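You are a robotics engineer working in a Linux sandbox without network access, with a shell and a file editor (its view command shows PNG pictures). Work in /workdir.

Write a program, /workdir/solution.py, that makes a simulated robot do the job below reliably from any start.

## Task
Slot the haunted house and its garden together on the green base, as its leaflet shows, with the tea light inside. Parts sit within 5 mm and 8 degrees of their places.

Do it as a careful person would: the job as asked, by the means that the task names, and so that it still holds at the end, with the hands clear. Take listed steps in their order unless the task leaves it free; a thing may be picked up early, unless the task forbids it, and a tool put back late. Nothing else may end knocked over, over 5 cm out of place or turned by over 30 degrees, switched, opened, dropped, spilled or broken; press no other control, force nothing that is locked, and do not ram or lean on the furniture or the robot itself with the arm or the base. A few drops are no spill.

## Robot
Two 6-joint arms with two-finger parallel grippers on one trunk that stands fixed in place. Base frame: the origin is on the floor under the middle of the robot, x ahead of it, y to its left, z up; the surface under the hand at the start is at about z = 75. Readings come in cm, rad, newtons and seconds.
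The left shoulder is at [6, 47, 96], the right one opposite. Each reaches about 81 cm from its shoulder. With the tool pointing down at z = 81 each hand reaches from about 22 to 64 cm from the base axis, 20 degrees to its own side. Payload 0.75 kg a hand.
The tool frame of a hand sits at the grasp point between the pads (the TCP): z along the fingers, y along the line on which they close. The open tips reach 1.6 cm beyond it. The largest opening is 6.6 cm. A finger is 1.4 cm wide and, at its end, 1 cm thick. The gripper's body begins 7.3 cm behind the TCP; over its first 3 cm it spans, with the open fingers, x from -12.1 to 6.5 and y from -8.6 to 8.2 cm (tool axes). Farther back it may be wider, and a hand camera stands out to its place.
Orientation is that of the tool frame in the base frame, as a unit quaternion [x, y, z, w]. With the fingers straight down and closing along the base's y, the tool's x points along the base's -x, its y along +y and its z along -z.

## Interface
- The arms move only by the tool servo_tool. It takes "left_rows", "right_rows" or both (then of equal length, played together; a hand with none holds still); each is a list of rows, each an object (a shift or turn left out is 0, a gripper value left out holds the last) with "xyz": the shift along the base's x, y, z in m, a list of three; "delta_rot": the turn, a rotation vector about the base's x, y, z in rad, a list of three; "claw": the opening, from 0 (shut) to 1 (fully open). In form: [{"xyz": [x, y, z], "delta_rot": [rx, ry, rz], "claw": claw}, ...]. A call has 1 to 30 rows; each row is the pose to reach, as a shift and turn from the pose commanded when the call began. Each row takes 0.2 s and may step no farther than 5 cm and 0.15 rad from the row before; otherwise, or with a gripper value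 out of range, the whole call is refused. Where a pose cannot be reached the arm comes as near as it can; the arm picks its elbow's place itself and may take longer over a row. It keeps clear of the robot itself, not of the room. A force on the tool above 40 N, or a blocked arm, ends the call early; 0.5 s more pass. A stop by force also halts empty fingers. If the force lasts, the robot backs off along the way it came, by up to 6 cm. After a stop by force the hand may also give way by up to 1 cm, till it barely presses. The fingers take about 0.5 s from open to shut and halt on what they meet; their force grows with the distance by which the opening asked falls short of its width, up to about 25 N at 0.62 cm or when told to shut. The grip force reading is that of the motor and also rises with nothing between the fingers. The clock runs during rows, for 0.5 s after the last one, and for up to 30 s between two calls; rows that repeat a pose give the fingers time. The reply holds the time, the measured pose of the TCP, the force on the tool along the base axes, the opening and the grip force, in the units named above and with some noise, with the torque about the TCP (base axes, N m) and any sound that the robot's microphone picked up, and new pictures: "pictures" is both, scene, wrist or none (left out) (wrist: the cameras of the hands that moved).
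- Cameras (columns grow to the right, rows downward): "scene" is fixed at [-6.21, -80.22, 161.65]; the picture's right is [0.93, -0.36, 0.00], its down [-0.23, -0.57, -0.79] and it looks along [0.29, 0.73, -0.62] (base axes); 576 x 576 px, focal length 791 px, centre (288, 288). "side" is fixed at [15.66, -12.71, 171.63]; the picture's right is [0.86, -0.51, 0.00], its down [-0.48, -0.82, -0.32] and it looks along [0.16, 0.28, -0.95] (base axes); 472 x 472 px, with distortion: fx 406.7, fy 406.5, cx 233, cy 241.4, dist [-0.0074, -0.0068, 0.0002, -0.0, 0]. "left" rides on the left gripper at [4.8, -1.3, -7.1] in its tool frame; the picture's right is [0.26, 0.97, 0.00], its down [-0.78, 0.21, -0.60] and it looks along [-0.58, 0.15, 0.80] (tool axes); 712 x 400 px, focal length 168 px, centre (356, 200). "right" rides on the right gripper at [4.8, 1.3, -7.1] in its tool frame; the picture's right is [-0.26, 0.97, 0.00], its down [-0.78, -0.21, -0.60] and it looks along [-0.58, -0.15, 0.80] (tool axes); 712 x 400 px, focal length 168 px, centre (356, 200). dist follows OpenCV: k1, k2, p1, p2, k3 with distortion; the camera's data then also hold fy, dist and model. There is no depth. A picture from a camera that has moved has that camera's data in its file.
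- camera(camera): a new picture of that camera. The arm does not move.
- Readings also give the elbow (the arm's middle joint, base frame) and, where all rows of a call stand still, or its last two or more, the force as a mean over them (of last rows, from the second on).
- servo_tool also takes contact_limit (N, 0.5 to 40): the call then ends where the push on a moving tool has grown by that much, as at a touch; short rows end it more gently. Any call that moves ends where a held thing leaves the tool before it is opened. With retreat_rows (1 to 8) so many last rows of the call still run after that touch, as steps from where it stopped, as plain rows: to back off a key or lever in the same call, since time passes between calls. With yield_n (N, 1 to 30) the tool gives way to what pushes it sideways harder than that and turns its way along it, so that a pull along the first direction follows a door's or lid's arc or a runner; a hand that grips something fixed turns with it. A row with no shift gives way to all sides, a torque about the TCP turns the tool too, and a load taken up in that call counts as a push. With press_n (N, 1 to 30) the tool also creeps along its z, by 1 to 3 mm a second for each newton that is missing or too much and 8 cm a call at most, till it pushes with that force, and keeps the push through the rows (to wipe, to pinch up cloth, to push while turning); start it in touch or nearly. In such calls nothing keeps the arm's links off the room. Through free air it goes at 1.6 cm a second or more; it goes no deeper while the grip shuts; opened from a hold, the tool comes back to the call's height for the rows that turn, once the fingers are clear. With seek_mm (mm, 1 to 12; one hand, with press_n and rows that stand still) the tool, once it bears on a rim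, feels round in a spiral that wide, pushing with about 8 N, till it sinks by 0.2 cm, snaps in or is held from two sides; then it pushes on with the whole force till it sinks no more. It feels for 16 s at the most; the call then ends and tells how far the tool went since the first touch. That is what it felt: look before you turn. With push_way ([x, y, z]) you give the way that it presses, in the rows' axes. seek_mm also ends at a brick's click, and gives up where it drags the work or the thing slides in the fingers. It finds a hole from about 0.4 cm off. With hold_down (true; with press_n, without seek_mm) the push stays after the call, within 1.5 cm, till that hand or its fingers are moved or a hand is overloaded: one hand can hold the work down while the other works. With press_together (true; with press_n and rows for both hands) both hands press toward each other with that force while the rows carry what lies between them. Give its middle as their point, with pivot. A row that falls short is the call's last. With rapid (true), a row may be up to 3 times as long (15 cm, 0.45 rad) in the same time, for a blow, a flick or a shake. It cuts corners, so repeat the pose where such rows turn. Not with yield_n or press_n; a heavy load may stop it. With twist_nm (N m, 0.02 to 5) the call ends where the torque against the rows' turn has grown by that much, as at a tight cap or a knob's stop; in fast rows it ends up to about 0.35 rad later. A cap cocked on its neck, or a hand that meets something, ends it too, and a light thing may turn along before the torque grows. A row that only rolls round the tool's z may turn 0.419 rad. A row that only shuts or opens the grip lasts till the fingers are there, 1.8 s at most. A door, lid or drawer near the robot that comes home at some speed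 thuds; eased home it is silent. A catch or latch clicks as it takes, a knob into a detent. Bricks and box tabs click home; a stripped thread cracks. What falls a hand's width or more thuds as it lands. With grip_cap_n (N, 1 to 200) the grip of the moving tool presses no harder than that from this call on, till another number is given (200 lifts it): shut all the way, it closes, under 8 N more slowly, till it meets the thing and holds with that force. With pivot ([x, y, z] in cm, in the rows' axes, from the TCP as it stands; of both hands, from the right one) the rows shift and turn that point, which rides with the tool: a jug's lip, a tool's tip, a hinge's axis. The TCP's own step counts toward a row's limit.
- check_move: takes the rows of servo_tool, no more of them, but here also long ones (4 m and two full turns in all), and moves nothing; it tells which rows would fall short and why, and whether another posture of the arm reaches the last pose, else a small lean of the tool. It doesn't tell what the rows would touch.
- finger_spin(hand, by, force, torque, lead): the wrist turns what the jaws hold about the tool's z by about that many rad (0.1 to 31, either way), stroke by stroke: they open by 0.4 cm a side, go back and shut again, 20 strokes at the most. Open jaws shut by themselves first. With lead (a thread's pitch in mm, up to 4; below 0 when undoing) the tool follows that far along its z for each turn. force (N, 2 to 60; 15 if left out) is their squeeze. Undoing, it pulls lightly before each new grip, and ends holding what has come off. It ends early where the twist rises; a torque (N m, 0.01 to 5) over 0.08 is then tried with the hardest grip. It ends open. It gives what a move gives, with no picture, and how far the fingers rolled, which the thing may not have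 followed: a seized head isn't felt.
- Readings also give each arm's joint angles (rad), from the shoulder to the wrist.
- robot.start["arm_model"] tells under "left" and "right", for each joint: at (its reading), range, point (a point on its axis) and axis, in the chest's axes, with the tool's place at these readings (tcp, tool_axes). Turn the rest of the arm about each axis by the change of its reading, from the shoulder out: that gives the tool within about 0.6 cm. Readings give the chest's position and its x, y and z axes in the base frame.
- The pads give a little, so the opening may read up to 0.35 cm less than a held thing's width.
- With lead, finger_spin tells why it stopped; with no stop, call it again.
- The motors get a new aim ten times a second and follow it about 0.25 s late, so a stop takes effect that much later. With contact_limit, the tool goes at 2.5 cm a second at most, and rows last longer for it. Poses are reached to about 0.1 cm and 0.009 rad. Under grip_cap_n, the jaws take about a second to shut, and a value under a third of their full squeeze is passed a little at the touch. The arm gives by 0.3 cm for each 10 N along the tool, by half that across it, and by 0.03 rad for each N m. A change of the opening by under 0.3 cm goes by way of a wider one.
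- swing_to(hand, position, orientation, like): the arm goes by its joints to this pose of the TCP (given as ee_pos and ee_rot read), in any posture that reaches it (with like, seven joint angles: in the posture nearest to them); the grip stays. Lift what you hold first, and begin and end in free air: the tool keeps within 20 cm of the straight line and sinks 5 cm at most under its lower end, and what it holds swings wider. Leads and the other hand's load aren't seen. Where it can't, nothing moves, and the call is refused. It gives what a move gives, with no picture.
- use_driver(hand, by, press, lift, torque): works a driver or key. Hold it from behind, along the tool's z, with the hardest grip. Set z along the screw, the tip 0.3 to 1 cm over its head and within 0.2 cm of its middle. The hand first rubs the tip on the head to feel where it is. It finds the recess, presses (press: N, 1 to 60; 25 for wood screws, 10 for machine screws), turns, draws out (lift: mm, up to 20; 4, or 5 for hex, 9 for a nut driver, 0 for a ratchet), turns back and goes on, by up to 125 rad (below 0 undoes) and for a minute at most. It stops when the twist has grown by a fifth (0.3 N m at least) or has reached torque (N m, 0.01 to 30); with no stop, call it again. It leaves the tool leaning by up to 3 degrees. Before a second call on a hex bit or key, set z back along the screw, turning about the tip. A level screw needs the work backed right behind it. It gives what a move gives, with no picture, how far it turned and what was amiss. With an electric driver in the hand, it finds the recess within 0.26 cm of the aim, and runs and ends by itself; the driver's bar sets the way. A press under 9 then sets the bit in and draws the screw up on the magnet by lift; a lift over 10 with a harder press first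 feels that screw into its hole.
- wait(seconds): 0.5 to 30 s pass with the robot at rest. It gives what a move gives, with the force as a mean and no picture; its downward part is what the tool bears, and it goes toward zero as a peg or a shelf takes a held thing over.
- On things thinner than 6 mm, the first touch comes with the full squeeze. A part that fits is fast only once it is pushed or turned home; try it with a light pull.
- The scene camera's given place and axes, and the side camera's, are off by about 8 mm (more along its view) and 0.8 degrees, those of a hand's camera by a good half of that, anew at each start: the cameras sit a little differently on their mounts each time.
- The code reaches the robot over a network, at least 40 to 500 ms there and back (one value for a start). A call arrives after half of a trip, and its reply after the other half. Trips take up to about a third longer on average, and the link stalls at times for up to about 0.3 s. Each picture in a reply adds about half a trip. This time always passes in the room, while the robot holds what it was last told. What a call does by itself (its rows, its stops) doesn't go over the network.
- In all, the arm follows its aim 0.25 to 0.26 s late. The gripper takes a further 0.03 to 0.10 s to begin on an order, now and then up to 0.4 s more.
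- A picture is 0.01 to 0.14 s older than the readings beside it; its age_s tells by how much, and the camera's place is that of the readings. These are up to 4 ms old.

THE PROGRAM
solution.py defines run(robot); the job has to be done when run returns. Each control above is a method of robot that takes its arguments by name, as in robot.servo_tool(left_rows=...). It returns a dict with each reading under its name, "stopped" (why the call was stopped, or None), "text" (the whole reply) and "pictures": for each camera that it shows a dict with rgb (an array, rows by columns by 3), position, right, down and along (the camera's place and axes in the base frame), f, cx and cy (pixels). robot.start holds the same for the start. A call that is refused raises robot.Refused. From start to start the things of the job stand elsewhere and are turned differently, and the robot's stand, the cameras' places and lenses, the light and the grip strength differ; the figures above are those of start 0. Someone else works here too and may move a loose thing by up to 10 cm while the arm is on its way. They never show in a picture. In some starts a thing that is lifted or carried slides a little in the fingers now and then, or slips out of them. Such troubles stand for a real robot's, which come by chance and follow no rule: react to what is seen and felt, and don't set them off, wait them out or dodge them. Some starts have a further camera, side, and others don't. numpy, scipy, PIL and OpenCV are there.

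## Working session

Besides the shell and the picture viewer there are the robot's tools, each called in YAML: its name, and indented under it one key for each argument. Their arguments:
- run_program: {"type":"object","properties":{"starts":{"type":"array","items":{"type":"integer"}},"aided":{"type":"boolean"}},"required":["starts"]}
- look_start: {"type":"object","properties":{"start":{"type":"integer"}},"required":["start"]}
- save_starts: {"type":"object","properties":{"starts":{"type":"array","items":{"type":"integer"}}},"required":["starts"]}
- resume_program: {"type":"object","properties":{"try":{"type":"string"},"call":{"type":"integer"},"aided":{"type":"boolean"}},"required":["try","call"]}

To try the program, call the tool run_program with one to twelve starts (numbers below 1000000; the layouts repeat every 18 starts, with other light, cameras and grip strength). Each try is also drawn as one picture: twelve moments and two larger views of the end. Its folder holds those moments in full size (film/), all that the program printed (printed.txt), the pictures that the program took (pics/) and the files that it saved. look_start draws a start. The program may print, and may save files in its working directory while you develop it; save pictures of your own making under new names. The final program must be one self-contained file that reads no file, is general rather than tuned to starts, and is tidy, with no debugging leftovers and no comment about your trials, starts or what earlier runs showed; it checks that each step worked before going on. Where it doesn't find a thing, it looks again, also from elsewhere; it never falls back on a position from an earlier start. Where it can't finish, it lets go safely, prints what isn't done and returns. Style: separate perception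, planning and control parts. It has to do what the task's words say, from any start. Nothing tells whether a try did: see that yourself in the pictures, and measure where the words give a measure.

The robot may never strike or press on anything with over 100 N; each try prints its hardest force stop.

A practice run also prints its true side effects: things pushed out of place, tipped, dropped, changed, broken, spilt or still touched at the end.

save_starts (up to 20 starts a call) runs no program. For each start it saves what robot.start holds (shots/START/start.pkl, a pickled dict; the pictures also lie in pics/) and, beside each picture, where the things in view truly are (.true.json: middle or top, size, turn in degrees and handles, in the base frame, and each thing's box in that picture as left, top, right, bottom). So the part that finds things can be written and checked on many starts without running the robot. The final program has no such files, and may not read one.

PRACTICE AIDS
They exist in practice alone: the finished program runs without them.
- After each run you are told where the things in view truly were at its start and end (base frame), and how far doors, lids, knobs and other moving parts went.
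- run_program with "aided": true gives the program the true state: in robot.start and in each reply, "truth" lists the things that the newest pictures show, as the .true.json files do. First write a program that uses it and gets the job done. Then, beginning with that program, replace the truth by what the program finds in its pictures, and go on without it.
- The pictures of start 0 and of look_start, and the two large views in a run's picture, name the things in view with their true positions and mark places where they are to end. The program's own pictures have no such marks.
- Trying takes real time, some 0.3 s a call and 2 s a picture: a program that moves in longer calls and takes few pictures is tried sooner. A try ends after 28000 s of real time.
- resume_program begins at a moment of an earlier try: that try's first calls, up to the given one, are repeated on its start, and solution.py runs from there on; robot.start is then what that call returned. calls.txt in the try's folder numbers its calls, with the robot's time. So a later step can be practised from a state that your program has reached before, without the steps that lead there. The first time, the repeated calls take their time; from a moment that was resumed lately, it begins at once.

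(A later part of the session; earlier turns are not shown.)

```bash
cd /workdir; cut -c1-230 runs/010_start6/printed.txt | head -150
```

```text
[0 0s] survey 
[3 5s]    look l: base None | r: base None
[6 17s]    look l: base (141, 0.84) | r: base (0, 0.0)
[6 17s]   survey -> base [28.41 16.06 76.48] [ 0.04  0.   -0.2 ]
wall rack [32.09 39.   76.5 ] [-0.   -0.01  0.  ]
garden rack [34.59 -9.56 76.51] [ 0.    0.01 -0.23]
leaflet [51.14 14.9  74.83] [-0.06  0.48  0.39]
roof [43.88 19.82 79.95] [ -0.02  -0.02 -90.82]
tea light [44.14  6.05 74.99] [-0.   -0.01 -3.11]
first pumpkin [ 34.23 -21.11  75.95] [-0.41 -1.   -0.33]
{'left': array([ 0.24, -0.19, -0.08,  1.27, -0.72, -4.74]), 'right': array([-0.45, -0.21,  0.09, -0.18,  1.5 ,  3.42])}
[6 17s] ===== tea light
[6 17s] take tea light left lean 0 pinch [0.  0.  1.1] at [44.14  6.05 74.99] tilt 0
[8 37s]    look l: base (186, 0.82) F (62, 0.78)  tea light in base [15.6  -9.77 -1.53] [-0.06  0.03 -3.33]
[9 39s]   settle -> True [-0.18 -0.02 -0.25] 0.5
[11 42s]    look l: base (149, 0.74) F (88, 0.78)  tea light in base [15.73 -9.85 -1.68] [-0.02  0.11 -2.76]
[15 45s]   settle -> False [ 0.02 -0.2   0.04] 0.6
[16 46s]   grip -> 0.00 gap 3.51 force 24.7
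[19 50s]    look l: base (194, 0.82) F (80, 0.74)  tea light in base [16.03 -9.64  2.39] [-1.99 -1.23 -2.23] tip [-0.17  0.23  1.  ]
[19 50s] put tea light left base True [ 3.  -0.  -0.4]
[22 60s]    look r: base (147, 0.43) F (18, 0.83) | l: base (380, 0.84) F (91, 0.74)  tea light in base [ 2.94 -0.34  3.77] [-0.87 -0.87 12.08] tip [-0.14  0.2   0.92]
[26 65s]   settle -> False [-0.23 -0.05 -0.01] 0.6
[27 65s]    look r: base (97, 0.38) F (21, 0.7) | l: base (392, 0.82) F (98, 0.56)  tea light in base [3.25 0.03 0.42] [ 0.07 -0.15 13.08] tip [-0.13  0.19  0.9 ]
[31 70s]   settle -> False [-0.09  0.07 -0.07] 0.6
[32 70s]    look r: base (98, 0.39) F (23, 0.71) | l: base (407, 0.83) F (99, 0.57)  tea light in base [3.1  0.05 0.4 ] [-0.21 -0.36 12.99] tip [-0.14  0.18  0.9 ]
[36 74s]   settle -> False [ 0.07 -0.1  -0.02] 0.4
[37 75s]    look r: base (97, 0.37) F (20, 0.6) | l: base (403, 0.84) F (86, 0.59)  tea light in base [2.91 0.08 0.34] [-0.09 -0.05 13.78] tip [-0.15  0.18  0.9 ]
[39 78s]   settle -> True [-0.03 -0.01  0.04] 0.3
[40 78s]    look r: base (102, 0.4) F (21, 0.65) | l: base (363, 0.82) F (89, 0.56)  tea light in base [3.06 0.   0.3 ] [ 0.3   0.01 14.85] tip [-0.14  0.18  0.9 ]
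[40 78s] lower tea light
[41 81s]     line True asked [-0.06  0.01 -0.9 ] got [-0.02 -0.19 -0.53] force [0.0, 0.8, 7.9] gap 3.49
[42 82s]     line True asked [-0.05  0.2  -0.5 ] got [-0.04  0.14 -0.31] force [-0.4, -0.3, 8.0] gap 3.49
[43 83s]    STOP stopped in row 2 (left hand): the force on the tool changed by as much as was asked; the commanded pose now li
[43 83s]     line False asked [-0.01  0.06 -0.5 ] got [ 0.05 -0.1   0.03] force [-2.1, 1.4, 4.2] gap 3.49
[44 84s]    look r: base (92, 0.43) F (10, 0.82) | l: base (394, 0.83) F (67, 0.67)  tea light in base [ 2.99 -0.01 -0.5 ] [-0.51 -0.82 14.86] tip [-0.16  0.19  0.94]
[44 84s]   lower -> True
[44 84s] release tea light
[46 87s]   grip -> 4.90 gap 4.88 force 0.2
[48 90s]    look r: base (99, 0.45) F (23, 0.88) | l: base (365, 0.8) F (52, 0.84)  tea light in base [ 3.06  0.01 -0.59] [-0.25 -1.38 14.1 ]
[48 90s] ===== door wall
[48 90s] take door wall left lean 0 pinch [0.  0.  8.2] at [38.3  39.31 76.49] tilt 0
[50 94s]    look l: base (0, 0.0) F (150, 0.72)  door wall in base [ 9.93 23.11 -0.04] [0.   0.01 0.13]
[51 96s]   settle -> True [-0.01  0.22 -0.09] 0.3
[53 98s]    look l: base (0, 0.0) F (229, 0.71)  door wall in base [ 9.94 23.13 -0.05] [-0.07  0.03  0.11]
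[57 102s]   settle -> False [0.22 0.01 0.1 ] 0.6
[58 103s]   grip -> 0.00 gap 0.21 force 24.6
[61 107s]    look l: base (0, 0.0) F (169, 0.73)  door wall in base [10.05 23.1   3.76] [-0.16 -0.2   0.59] tip [-0.01  0.01  8.15]
[61 107s] put door wall left base True [-0.2  0.  -0. ]
[64 113s]    look r: base (85, 0.43) F (210, 0.69) | l: base (231, 0.71) F (168, 0.69)  door wall in base [-0.34 -0.07  3.72] [-0.2  -0.61 -0.92] tip [-0.01  0.01  8.21]
[68 118s]   settle -> False [-0.2   0.3  -0.25] 0.7
[69 119s]    look r: base (79, 0.4) F (189, 0.72) | l: base (249, 0.73) F (175, 0.67)  door wall in base [-0.05 -0.33  1.62] [-0.54 -0.45  0.39] tip [-0.01  0.01  8.19]
[73 124s]   settle -> False [0.11 0.04 0.02] 0.2
[74 124s]    look r: base (85, 0.47) F (192, 0.7) | l: base (257, 0.74) F (160, 0.71)  door wall in base [-0.28 -0.05  1.35] [0.09 0.04 0.15] tip [-0.01  0.01  8.18]
[74 124s] lower door wall
[75 127s]     line True asked [ 0.07  0.06 -1.2 ] got [ 0.09  0.09 -0.89] force [-0.1, -0.5, 2.1] gap 0.21
[76 128s]     line True asked [-0.02 -0.02 -0.66] got [ 0.02  0.03 -0.56] force [0.7, 1.2, 11.0] gap 0.19
[77 129s]     line True asked [-0.04 -0.05 -0.5 ] got [ 0.03 -0.05  0.08] force [-0.3, 3.8, 17.3] gap 0.19
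[78 130s]    look r: base (61, 0.4) F (181, 0.71) | l: base (258, 0.75) F (159, 0.72)  door wall in base [-0.15 -0.05 -0.03] [-0.16  0.14  0.  ] tip [-0.    0.01  8.17]
[78 130s]   lower -> True
[78 130s] release door wall
[80 132s]   grip -> 1.40 gap 1.4 force 0.1
[82 135s]    look r: base (59, 0.34) F (187, 0.71) | l: base (247, 0.69) F (166, 0.63)  door wall in base [-0.18 -0.13 -0.02] [-0.83  0.1   0.01]
[82 135s] ===== rear wall
[82 135s] take rear wall left lean 0 pinch [0.  0.  8.2] at [42.63 39.31 76.46] tilt 0
[84 139s]    look l: base (0, 0.0) F (137, 0.72)  rear wall in base [14.2  23.15 -0.06] [ 0.05 -0.03  0.06]
[86 141s]   settle -> True [-0.07  0.    0.06] 0.5
[88 144s]    look l: base (0, 0.0) F (188, 0.74)  rear wall in base [14.2  23.17 -0.06] [ 0.06 -0.07  0.14]
[92 147s]   settle -> True [-0.01 -0.02 -0.07] 0.4
[93 148s]   grip -> 0.00 gap 0.2 force 24.7
[96 152s]    look l: base (0, 0.0) F (147, 0.73)  rear wall in base [13.97 23.17  4.36] [ 0.27 -0.09  0.14] tip [-0.01 -0.02  8.16]
[96 152s] put rear wall left base True [6.2 0.  0. ]
[99 158s]    look r: base (170, 0.66) F (132, 0.79) | l: base (187, 0.72) F (159, 0.73)  rear wall in base [ 6.31 -0.13  4.88] [-0.54 -0.54  0.12] tip [-0.02 -0.04  8.25]
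[103 163s]   settle -> False [ 0.03 -0.11 -0.02] 0.3
[104 164s]    look r: base (145, 0.64) F (110, 0.68) | l: base (181, 0.77) F (154, 0.72)  rear wall in base [6.2  0.19 1.37] [ 0.62 -0.3   0.27] tip [-0.02 -0.02  8.2 ]
[108 168s]   settle -> False [-0.09 -0.03 -0.01] 0.2
[109 168s]    look r: base (150, 0.63) F (120, 0.71) | l: base (160, 0.77) F (160, 0.74)  rear wall in base [ 6.29 -0.06  1.47] [-0.29 -0.   -0.21] tip [-0.02 -0.01  8.21]
[112 172s]   settle -> True [-0.02  0.01 -0.02] 0.5
[113 172s]    look r: base (157, 0.63) F (116, 0.69) | l: base (178, 0.77) F (164, 0.73)  rear wall in base [6.24 0.08 1.33] [-0.13  0.14  0.49] tip [-0.02  0.    8.21]
[113 172s] lower rear wall
[114 175s]     line True asked [-0.07 -0.1  -1.2 ] got [-0.09 -0.08 -1.09] force [1.3, -0.8, 2.5] gap 0.14
[115 176s]     line True asked [ 0.02 -0.02 -0.5 ] got [ 0.04  0.01 -0.27] force [-0.1, -0.7, 10.7] gap 0.14
[116 177s]     line True asked [-0.02 -0.02 -0.5 ] got [0.07 0.01 0.  ] force [-0.5, 1.1, 17.8] gap 0.14
[117 178s]    look r: base (156, 0.63) F (95, 0.69) | l: base (151, 0.76) F (146, 0.7)  rear wall in base [6.25 0.09 0.03] [ 0.32  0.36 -0.08] tip [-0.02 -0.01  8.17]
[117 178s]   lower -> True
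[117 178s] release rear wall
[119 181s]   grip -> 1.40 gap 1.41 force 0.0
[121 183s]    look r: base (145, 0.63) F (108, 0.68) | l: base (150, 0.69) F (134, 0.71)  rear wall in base [6.27 0.   0.05] [ 0.5  -0.25  0.04]
[121 183s] ===== first side wall
[121 183s] take first side wall left lean 0 pinch [0.  0.  4.7] at [34.21 39.28 75.46] tilt 0
[123 187s]    look l: base (42, 0.77) F (105, 0.69)  first side wall in base [ 5.75 23.17 -1.07] [ 0.03 -0.3  -0.1 ]
[124 189s]   settle -> True [0.23 0.12 0.  ] 0.3
[126 192s]    look l: base (41, 0.77) F (165, 0.73)  first side wall in base [ 5.76 23.16 -1.06] [ 0.02 -0.28 -0.14]
[129 194s]   settle -> True [ 0.01 -0.06  0.  ] 0.3
[130 196s]   grip -> 0.00 gap 0.22 force 25.0
[133 199s]    look l: base (0, 0.0) F (123, 0.67)  first side wall in base [ 5.85 23.27  2.54] [ 0.14 -0.36  0.53] tip [-0.    0.05  4.61]
[133 199s] put first side wall left base True [ 3. -4.  0.]
[133 199s] park right
[137 215s]    look r: base (214, 0.48) F (139, 0.73) | l: base (221, 0.69) F (117, 0.69)  first side wall in base [ 2.68 -4.11  9.96] [  1.04   1.03 -89.95] tip [-0.    0.05  4.61]
[139 218s]   settle -> True [-0.04  0.01  0.08] 0.2
[140 219s]    look r: base (220, 0.5) F (98, 0.74) | l: base (244, 0.69) F (114, 0.68)  first side wall in base [ 2.95 -3.95  7.07] [  0.02   0.08 -89.67] tip [0.   0.05 4.58]
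[140 219s] lower first side wall
[141 222s]     line True asked [ 0.03 -0.04 -1.2 ] got [-0.2  -0.08 -1.  ] force [0.8, -0.9, 1.5] gap 0.21
[142 223s]     line True asked [ 0.23  0.04 -1.2 ] got [ 0.56  0.16 -1.17] force [0.2, -2.2, 2.3] gap 0.21
[143 225s]     line True asked [-0.33 -0.12 -1.2 ] got [-0.53 -0.08 -1.11] force [0.7, -1.2, 2.4] gap 0.21
[144 227s]     line True asked [ 0.2  -0.04 -1.2 ] got [ 0.11  0.05 -1.26] force [-0.6, -0.8, 1.8] gap 0.21
[145 228s]     line True asked [ 0.09 -0.09 -1.2 ] got [ 0.06 -0.04 -1.21] force [0.7, -0.2, 1.4] gap 0.21
[146 230s]     line True asked [ 0.03 -0.04 -1.2 ] got [ 0.04 -0.08 -0.84] force [0.4, 0.6, 7.0] gap 0.2
[147 231s]     line True asked [-0.02  0.04 -0.67] got [ 0.06 -0.03  0.  ] force [-1.1, 2.3, 17.3] gap 0.2
[148 232s]     line True asked [-0.08  0.07 -0.67] got [ 0.05 -0.01  0.  ] force [-2.6, 3.8, 21.8] gap 0.2
[149 234s]    look r: base (195, 0.49) F (48, 0.71) | l: base (249, 0.75) F (108, 0.4)  first side wall in base [ 3.19 -4.08  0.18] [  0.04  -0.86 -89.98] tip [0.   0.02 4.87]
[149 234s]   lower -> True
[149 234s] release first side wall
[151 237s]   grip -> 1.40 gap 1.42 force 0.1
[153 240s]    look r: base (216, 0.48) F (80, 0.67) | l: base (256, 0.69) F (120, 0.4)  first side wall in base [ 3.07 -3.98 -0.14] [ -1.91  -1.26 -89.8 ]
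[153 240s] ===== second side wall
[153 240s] take second side wall left lean 0 pinch [0.  0.  4.7] at [30.   39.3  75.49] tilt 0
[155 246s]    look l: base (55, 0.61) F (95, 0.69)  second side wall in base [ 1.46 23.13 -1.04] [ 0.09 -0.14 -0.08]
[157 249s]   settle -> True [ 0.11 -0.01  0.13] 0.4
[159 251s]    look l: base (52, 0.57) F (169, 0.74)  second side wall in base [ 1.46 23.12 -1.04] [ 0.07 -0.14 -0.07]
[163 254s]   settle -> False [-0.1  -0.    0.01] 0.4
[164 256s]   grip -> 0.00 gap 0.2 force 25.1
[167 260s]    look l: base (0, 0.0) F (121, 0.72)  second side wall in base [ 1.71 23.28  2.68] [ 0.28 -0.58  0.62] tip [-0.   -0.    4.64]
[167 260s] put second side wall left base True [3. 4. 0.]
[170 266s]    look r: base (226, 0.52) F (124, 0.74) | l: base (282, 0.73) F (111, 0.71)  second side wall in base [3.39 3.71 9.38] [-1.36 -2.13 90.55] tip [-0.01 -0.02  5.13]
[171 268s]   settle -> True [-0.12 -0.06  0.01] 0.3
[175 271s]   settle -> False [ 0.06  0.12 -0.19] 0.4
[176 272s]    look r: base (208, 0.49) F (109, 0.72) | l: base (299, 0.74) F (113, 0.73)  second side wall in base [2.9  3.9  7.44] [-0.19  0.33 89.79] tip [ 0.   -0.01  5.09]
[180 277s]   settle -> False [ 0.2  -0.07  0.34] 0.4
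[181 278s]    look r: base (193, 0.48) F (102, 0.73) | l: base (300, 0.73) F (115, 0.74)  second side wall in base [2.8  4.07 6.78] [ 0.03  0.25 89.8 ] tip [-0.   -0.02  5.11]
[185 282s]   settle -> False [ 0.04  0.08 -0.11] 0.2
[186 282s]    look r: base (206, 0.49) F (107, 0.74) | l: base (309, 0.75) F (114, 0.74)  second side wall in base [2.98 3.86 7.36] [-0.12  0.35 90.06] tip [-0.   -0.02  5.12]
[190 286s]   settle -> False [-0.06  0.07 -0.13] 0.3
[191 287s]    look r: base (210, 0.5) F (108, 0.73) | l: base (290, 0.73) F (118, 0.73)  second side wall in base [3.05 3.87 7.39] [-0.34  0.29 90.01] tip [-0.   -0.02  5.1 ]
[195 291s]   settle -> False [ 0.05  0.03 -0.26] 0.3
[196 292s]    look r: base (218, 0.49) F (109, 0.74) | l: base (308, 0.74) F (113, 0.73)  second side wall in base [2.89 3.93 7.45] [ 0.03  0.1  90.16] tip [ 0.   -0.02  5.1 ]
[200 296s]   settle -> False [0.5  0.02 0.2 ] 0.9
[200 296s] lower second side wall
[201 298s]     line True asked [ 0.46  0.08 -1.2 ] got [ 0.75 -0.15 -1.03] force [0.3, -0.2, 2.4] gap 0.2
[202 299s]     line True asked [-0.29  0.22 -1.2 ] got [-0.47  0.33 -1.17] force [0.5, -1.4, 2.1] gap 0.2
[203 301s]     line True asked [ 0.17 -0.11 -1.2 ] got [ 0.18 -0.17 -1.21] force [-0.6, -0.8, 1.8] gap 0.2
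[204 303s]     line True asked [-0.01  0.07 -1.2 ] got [ 0.18  0.21 -1.13] force [0.8, -0.9, 1.8] gap 0.2
[205 304s]     line True asked [-0.18 -0.15 -1.2 ] got [-0.3  -0.22 -1.15] force [0.5, 0.6, 1.4] gap 0.2
[206 306s]     line True asked [ 0.11  0.07 -1.2 ] got [ 0.14  0.17 -1.16] force [-0.2, -0.7, 1.9] gap 0.2
[207 307s]    STOP stopped in row 2 (left hand): the force on the tool changed by as much as was asked; the commanded pose now li
[207 307s]     line False asked [-0.03 -0.09 -0.5 ] got [-0.03 -0.08 -0.07] force [-0.4, 0.2, 3.6] gap 0.19
[208 309s]    look r: base (190, 0.5) F (23, 0.52) | l: base (278, 0.75) F (108, 0.55)  second side wall in base [2.92 4.07 0.08] [-0.04  0.01 89.88] tip [-0.   -0.02  5.12]
[208 309s]   lower -> True
[208 309s] release second side wall
[210 312s]   grip -> 1.40 gap 1.41 force 0.1
[212 314s]    look r: base (201, 0.51) F (69, 0.5) | l: base (258, 0.76) F (126, 0.37)  second side wall in base [3.16 3.62 0.65] [ 0.56 -2.26 89.3 ]
```

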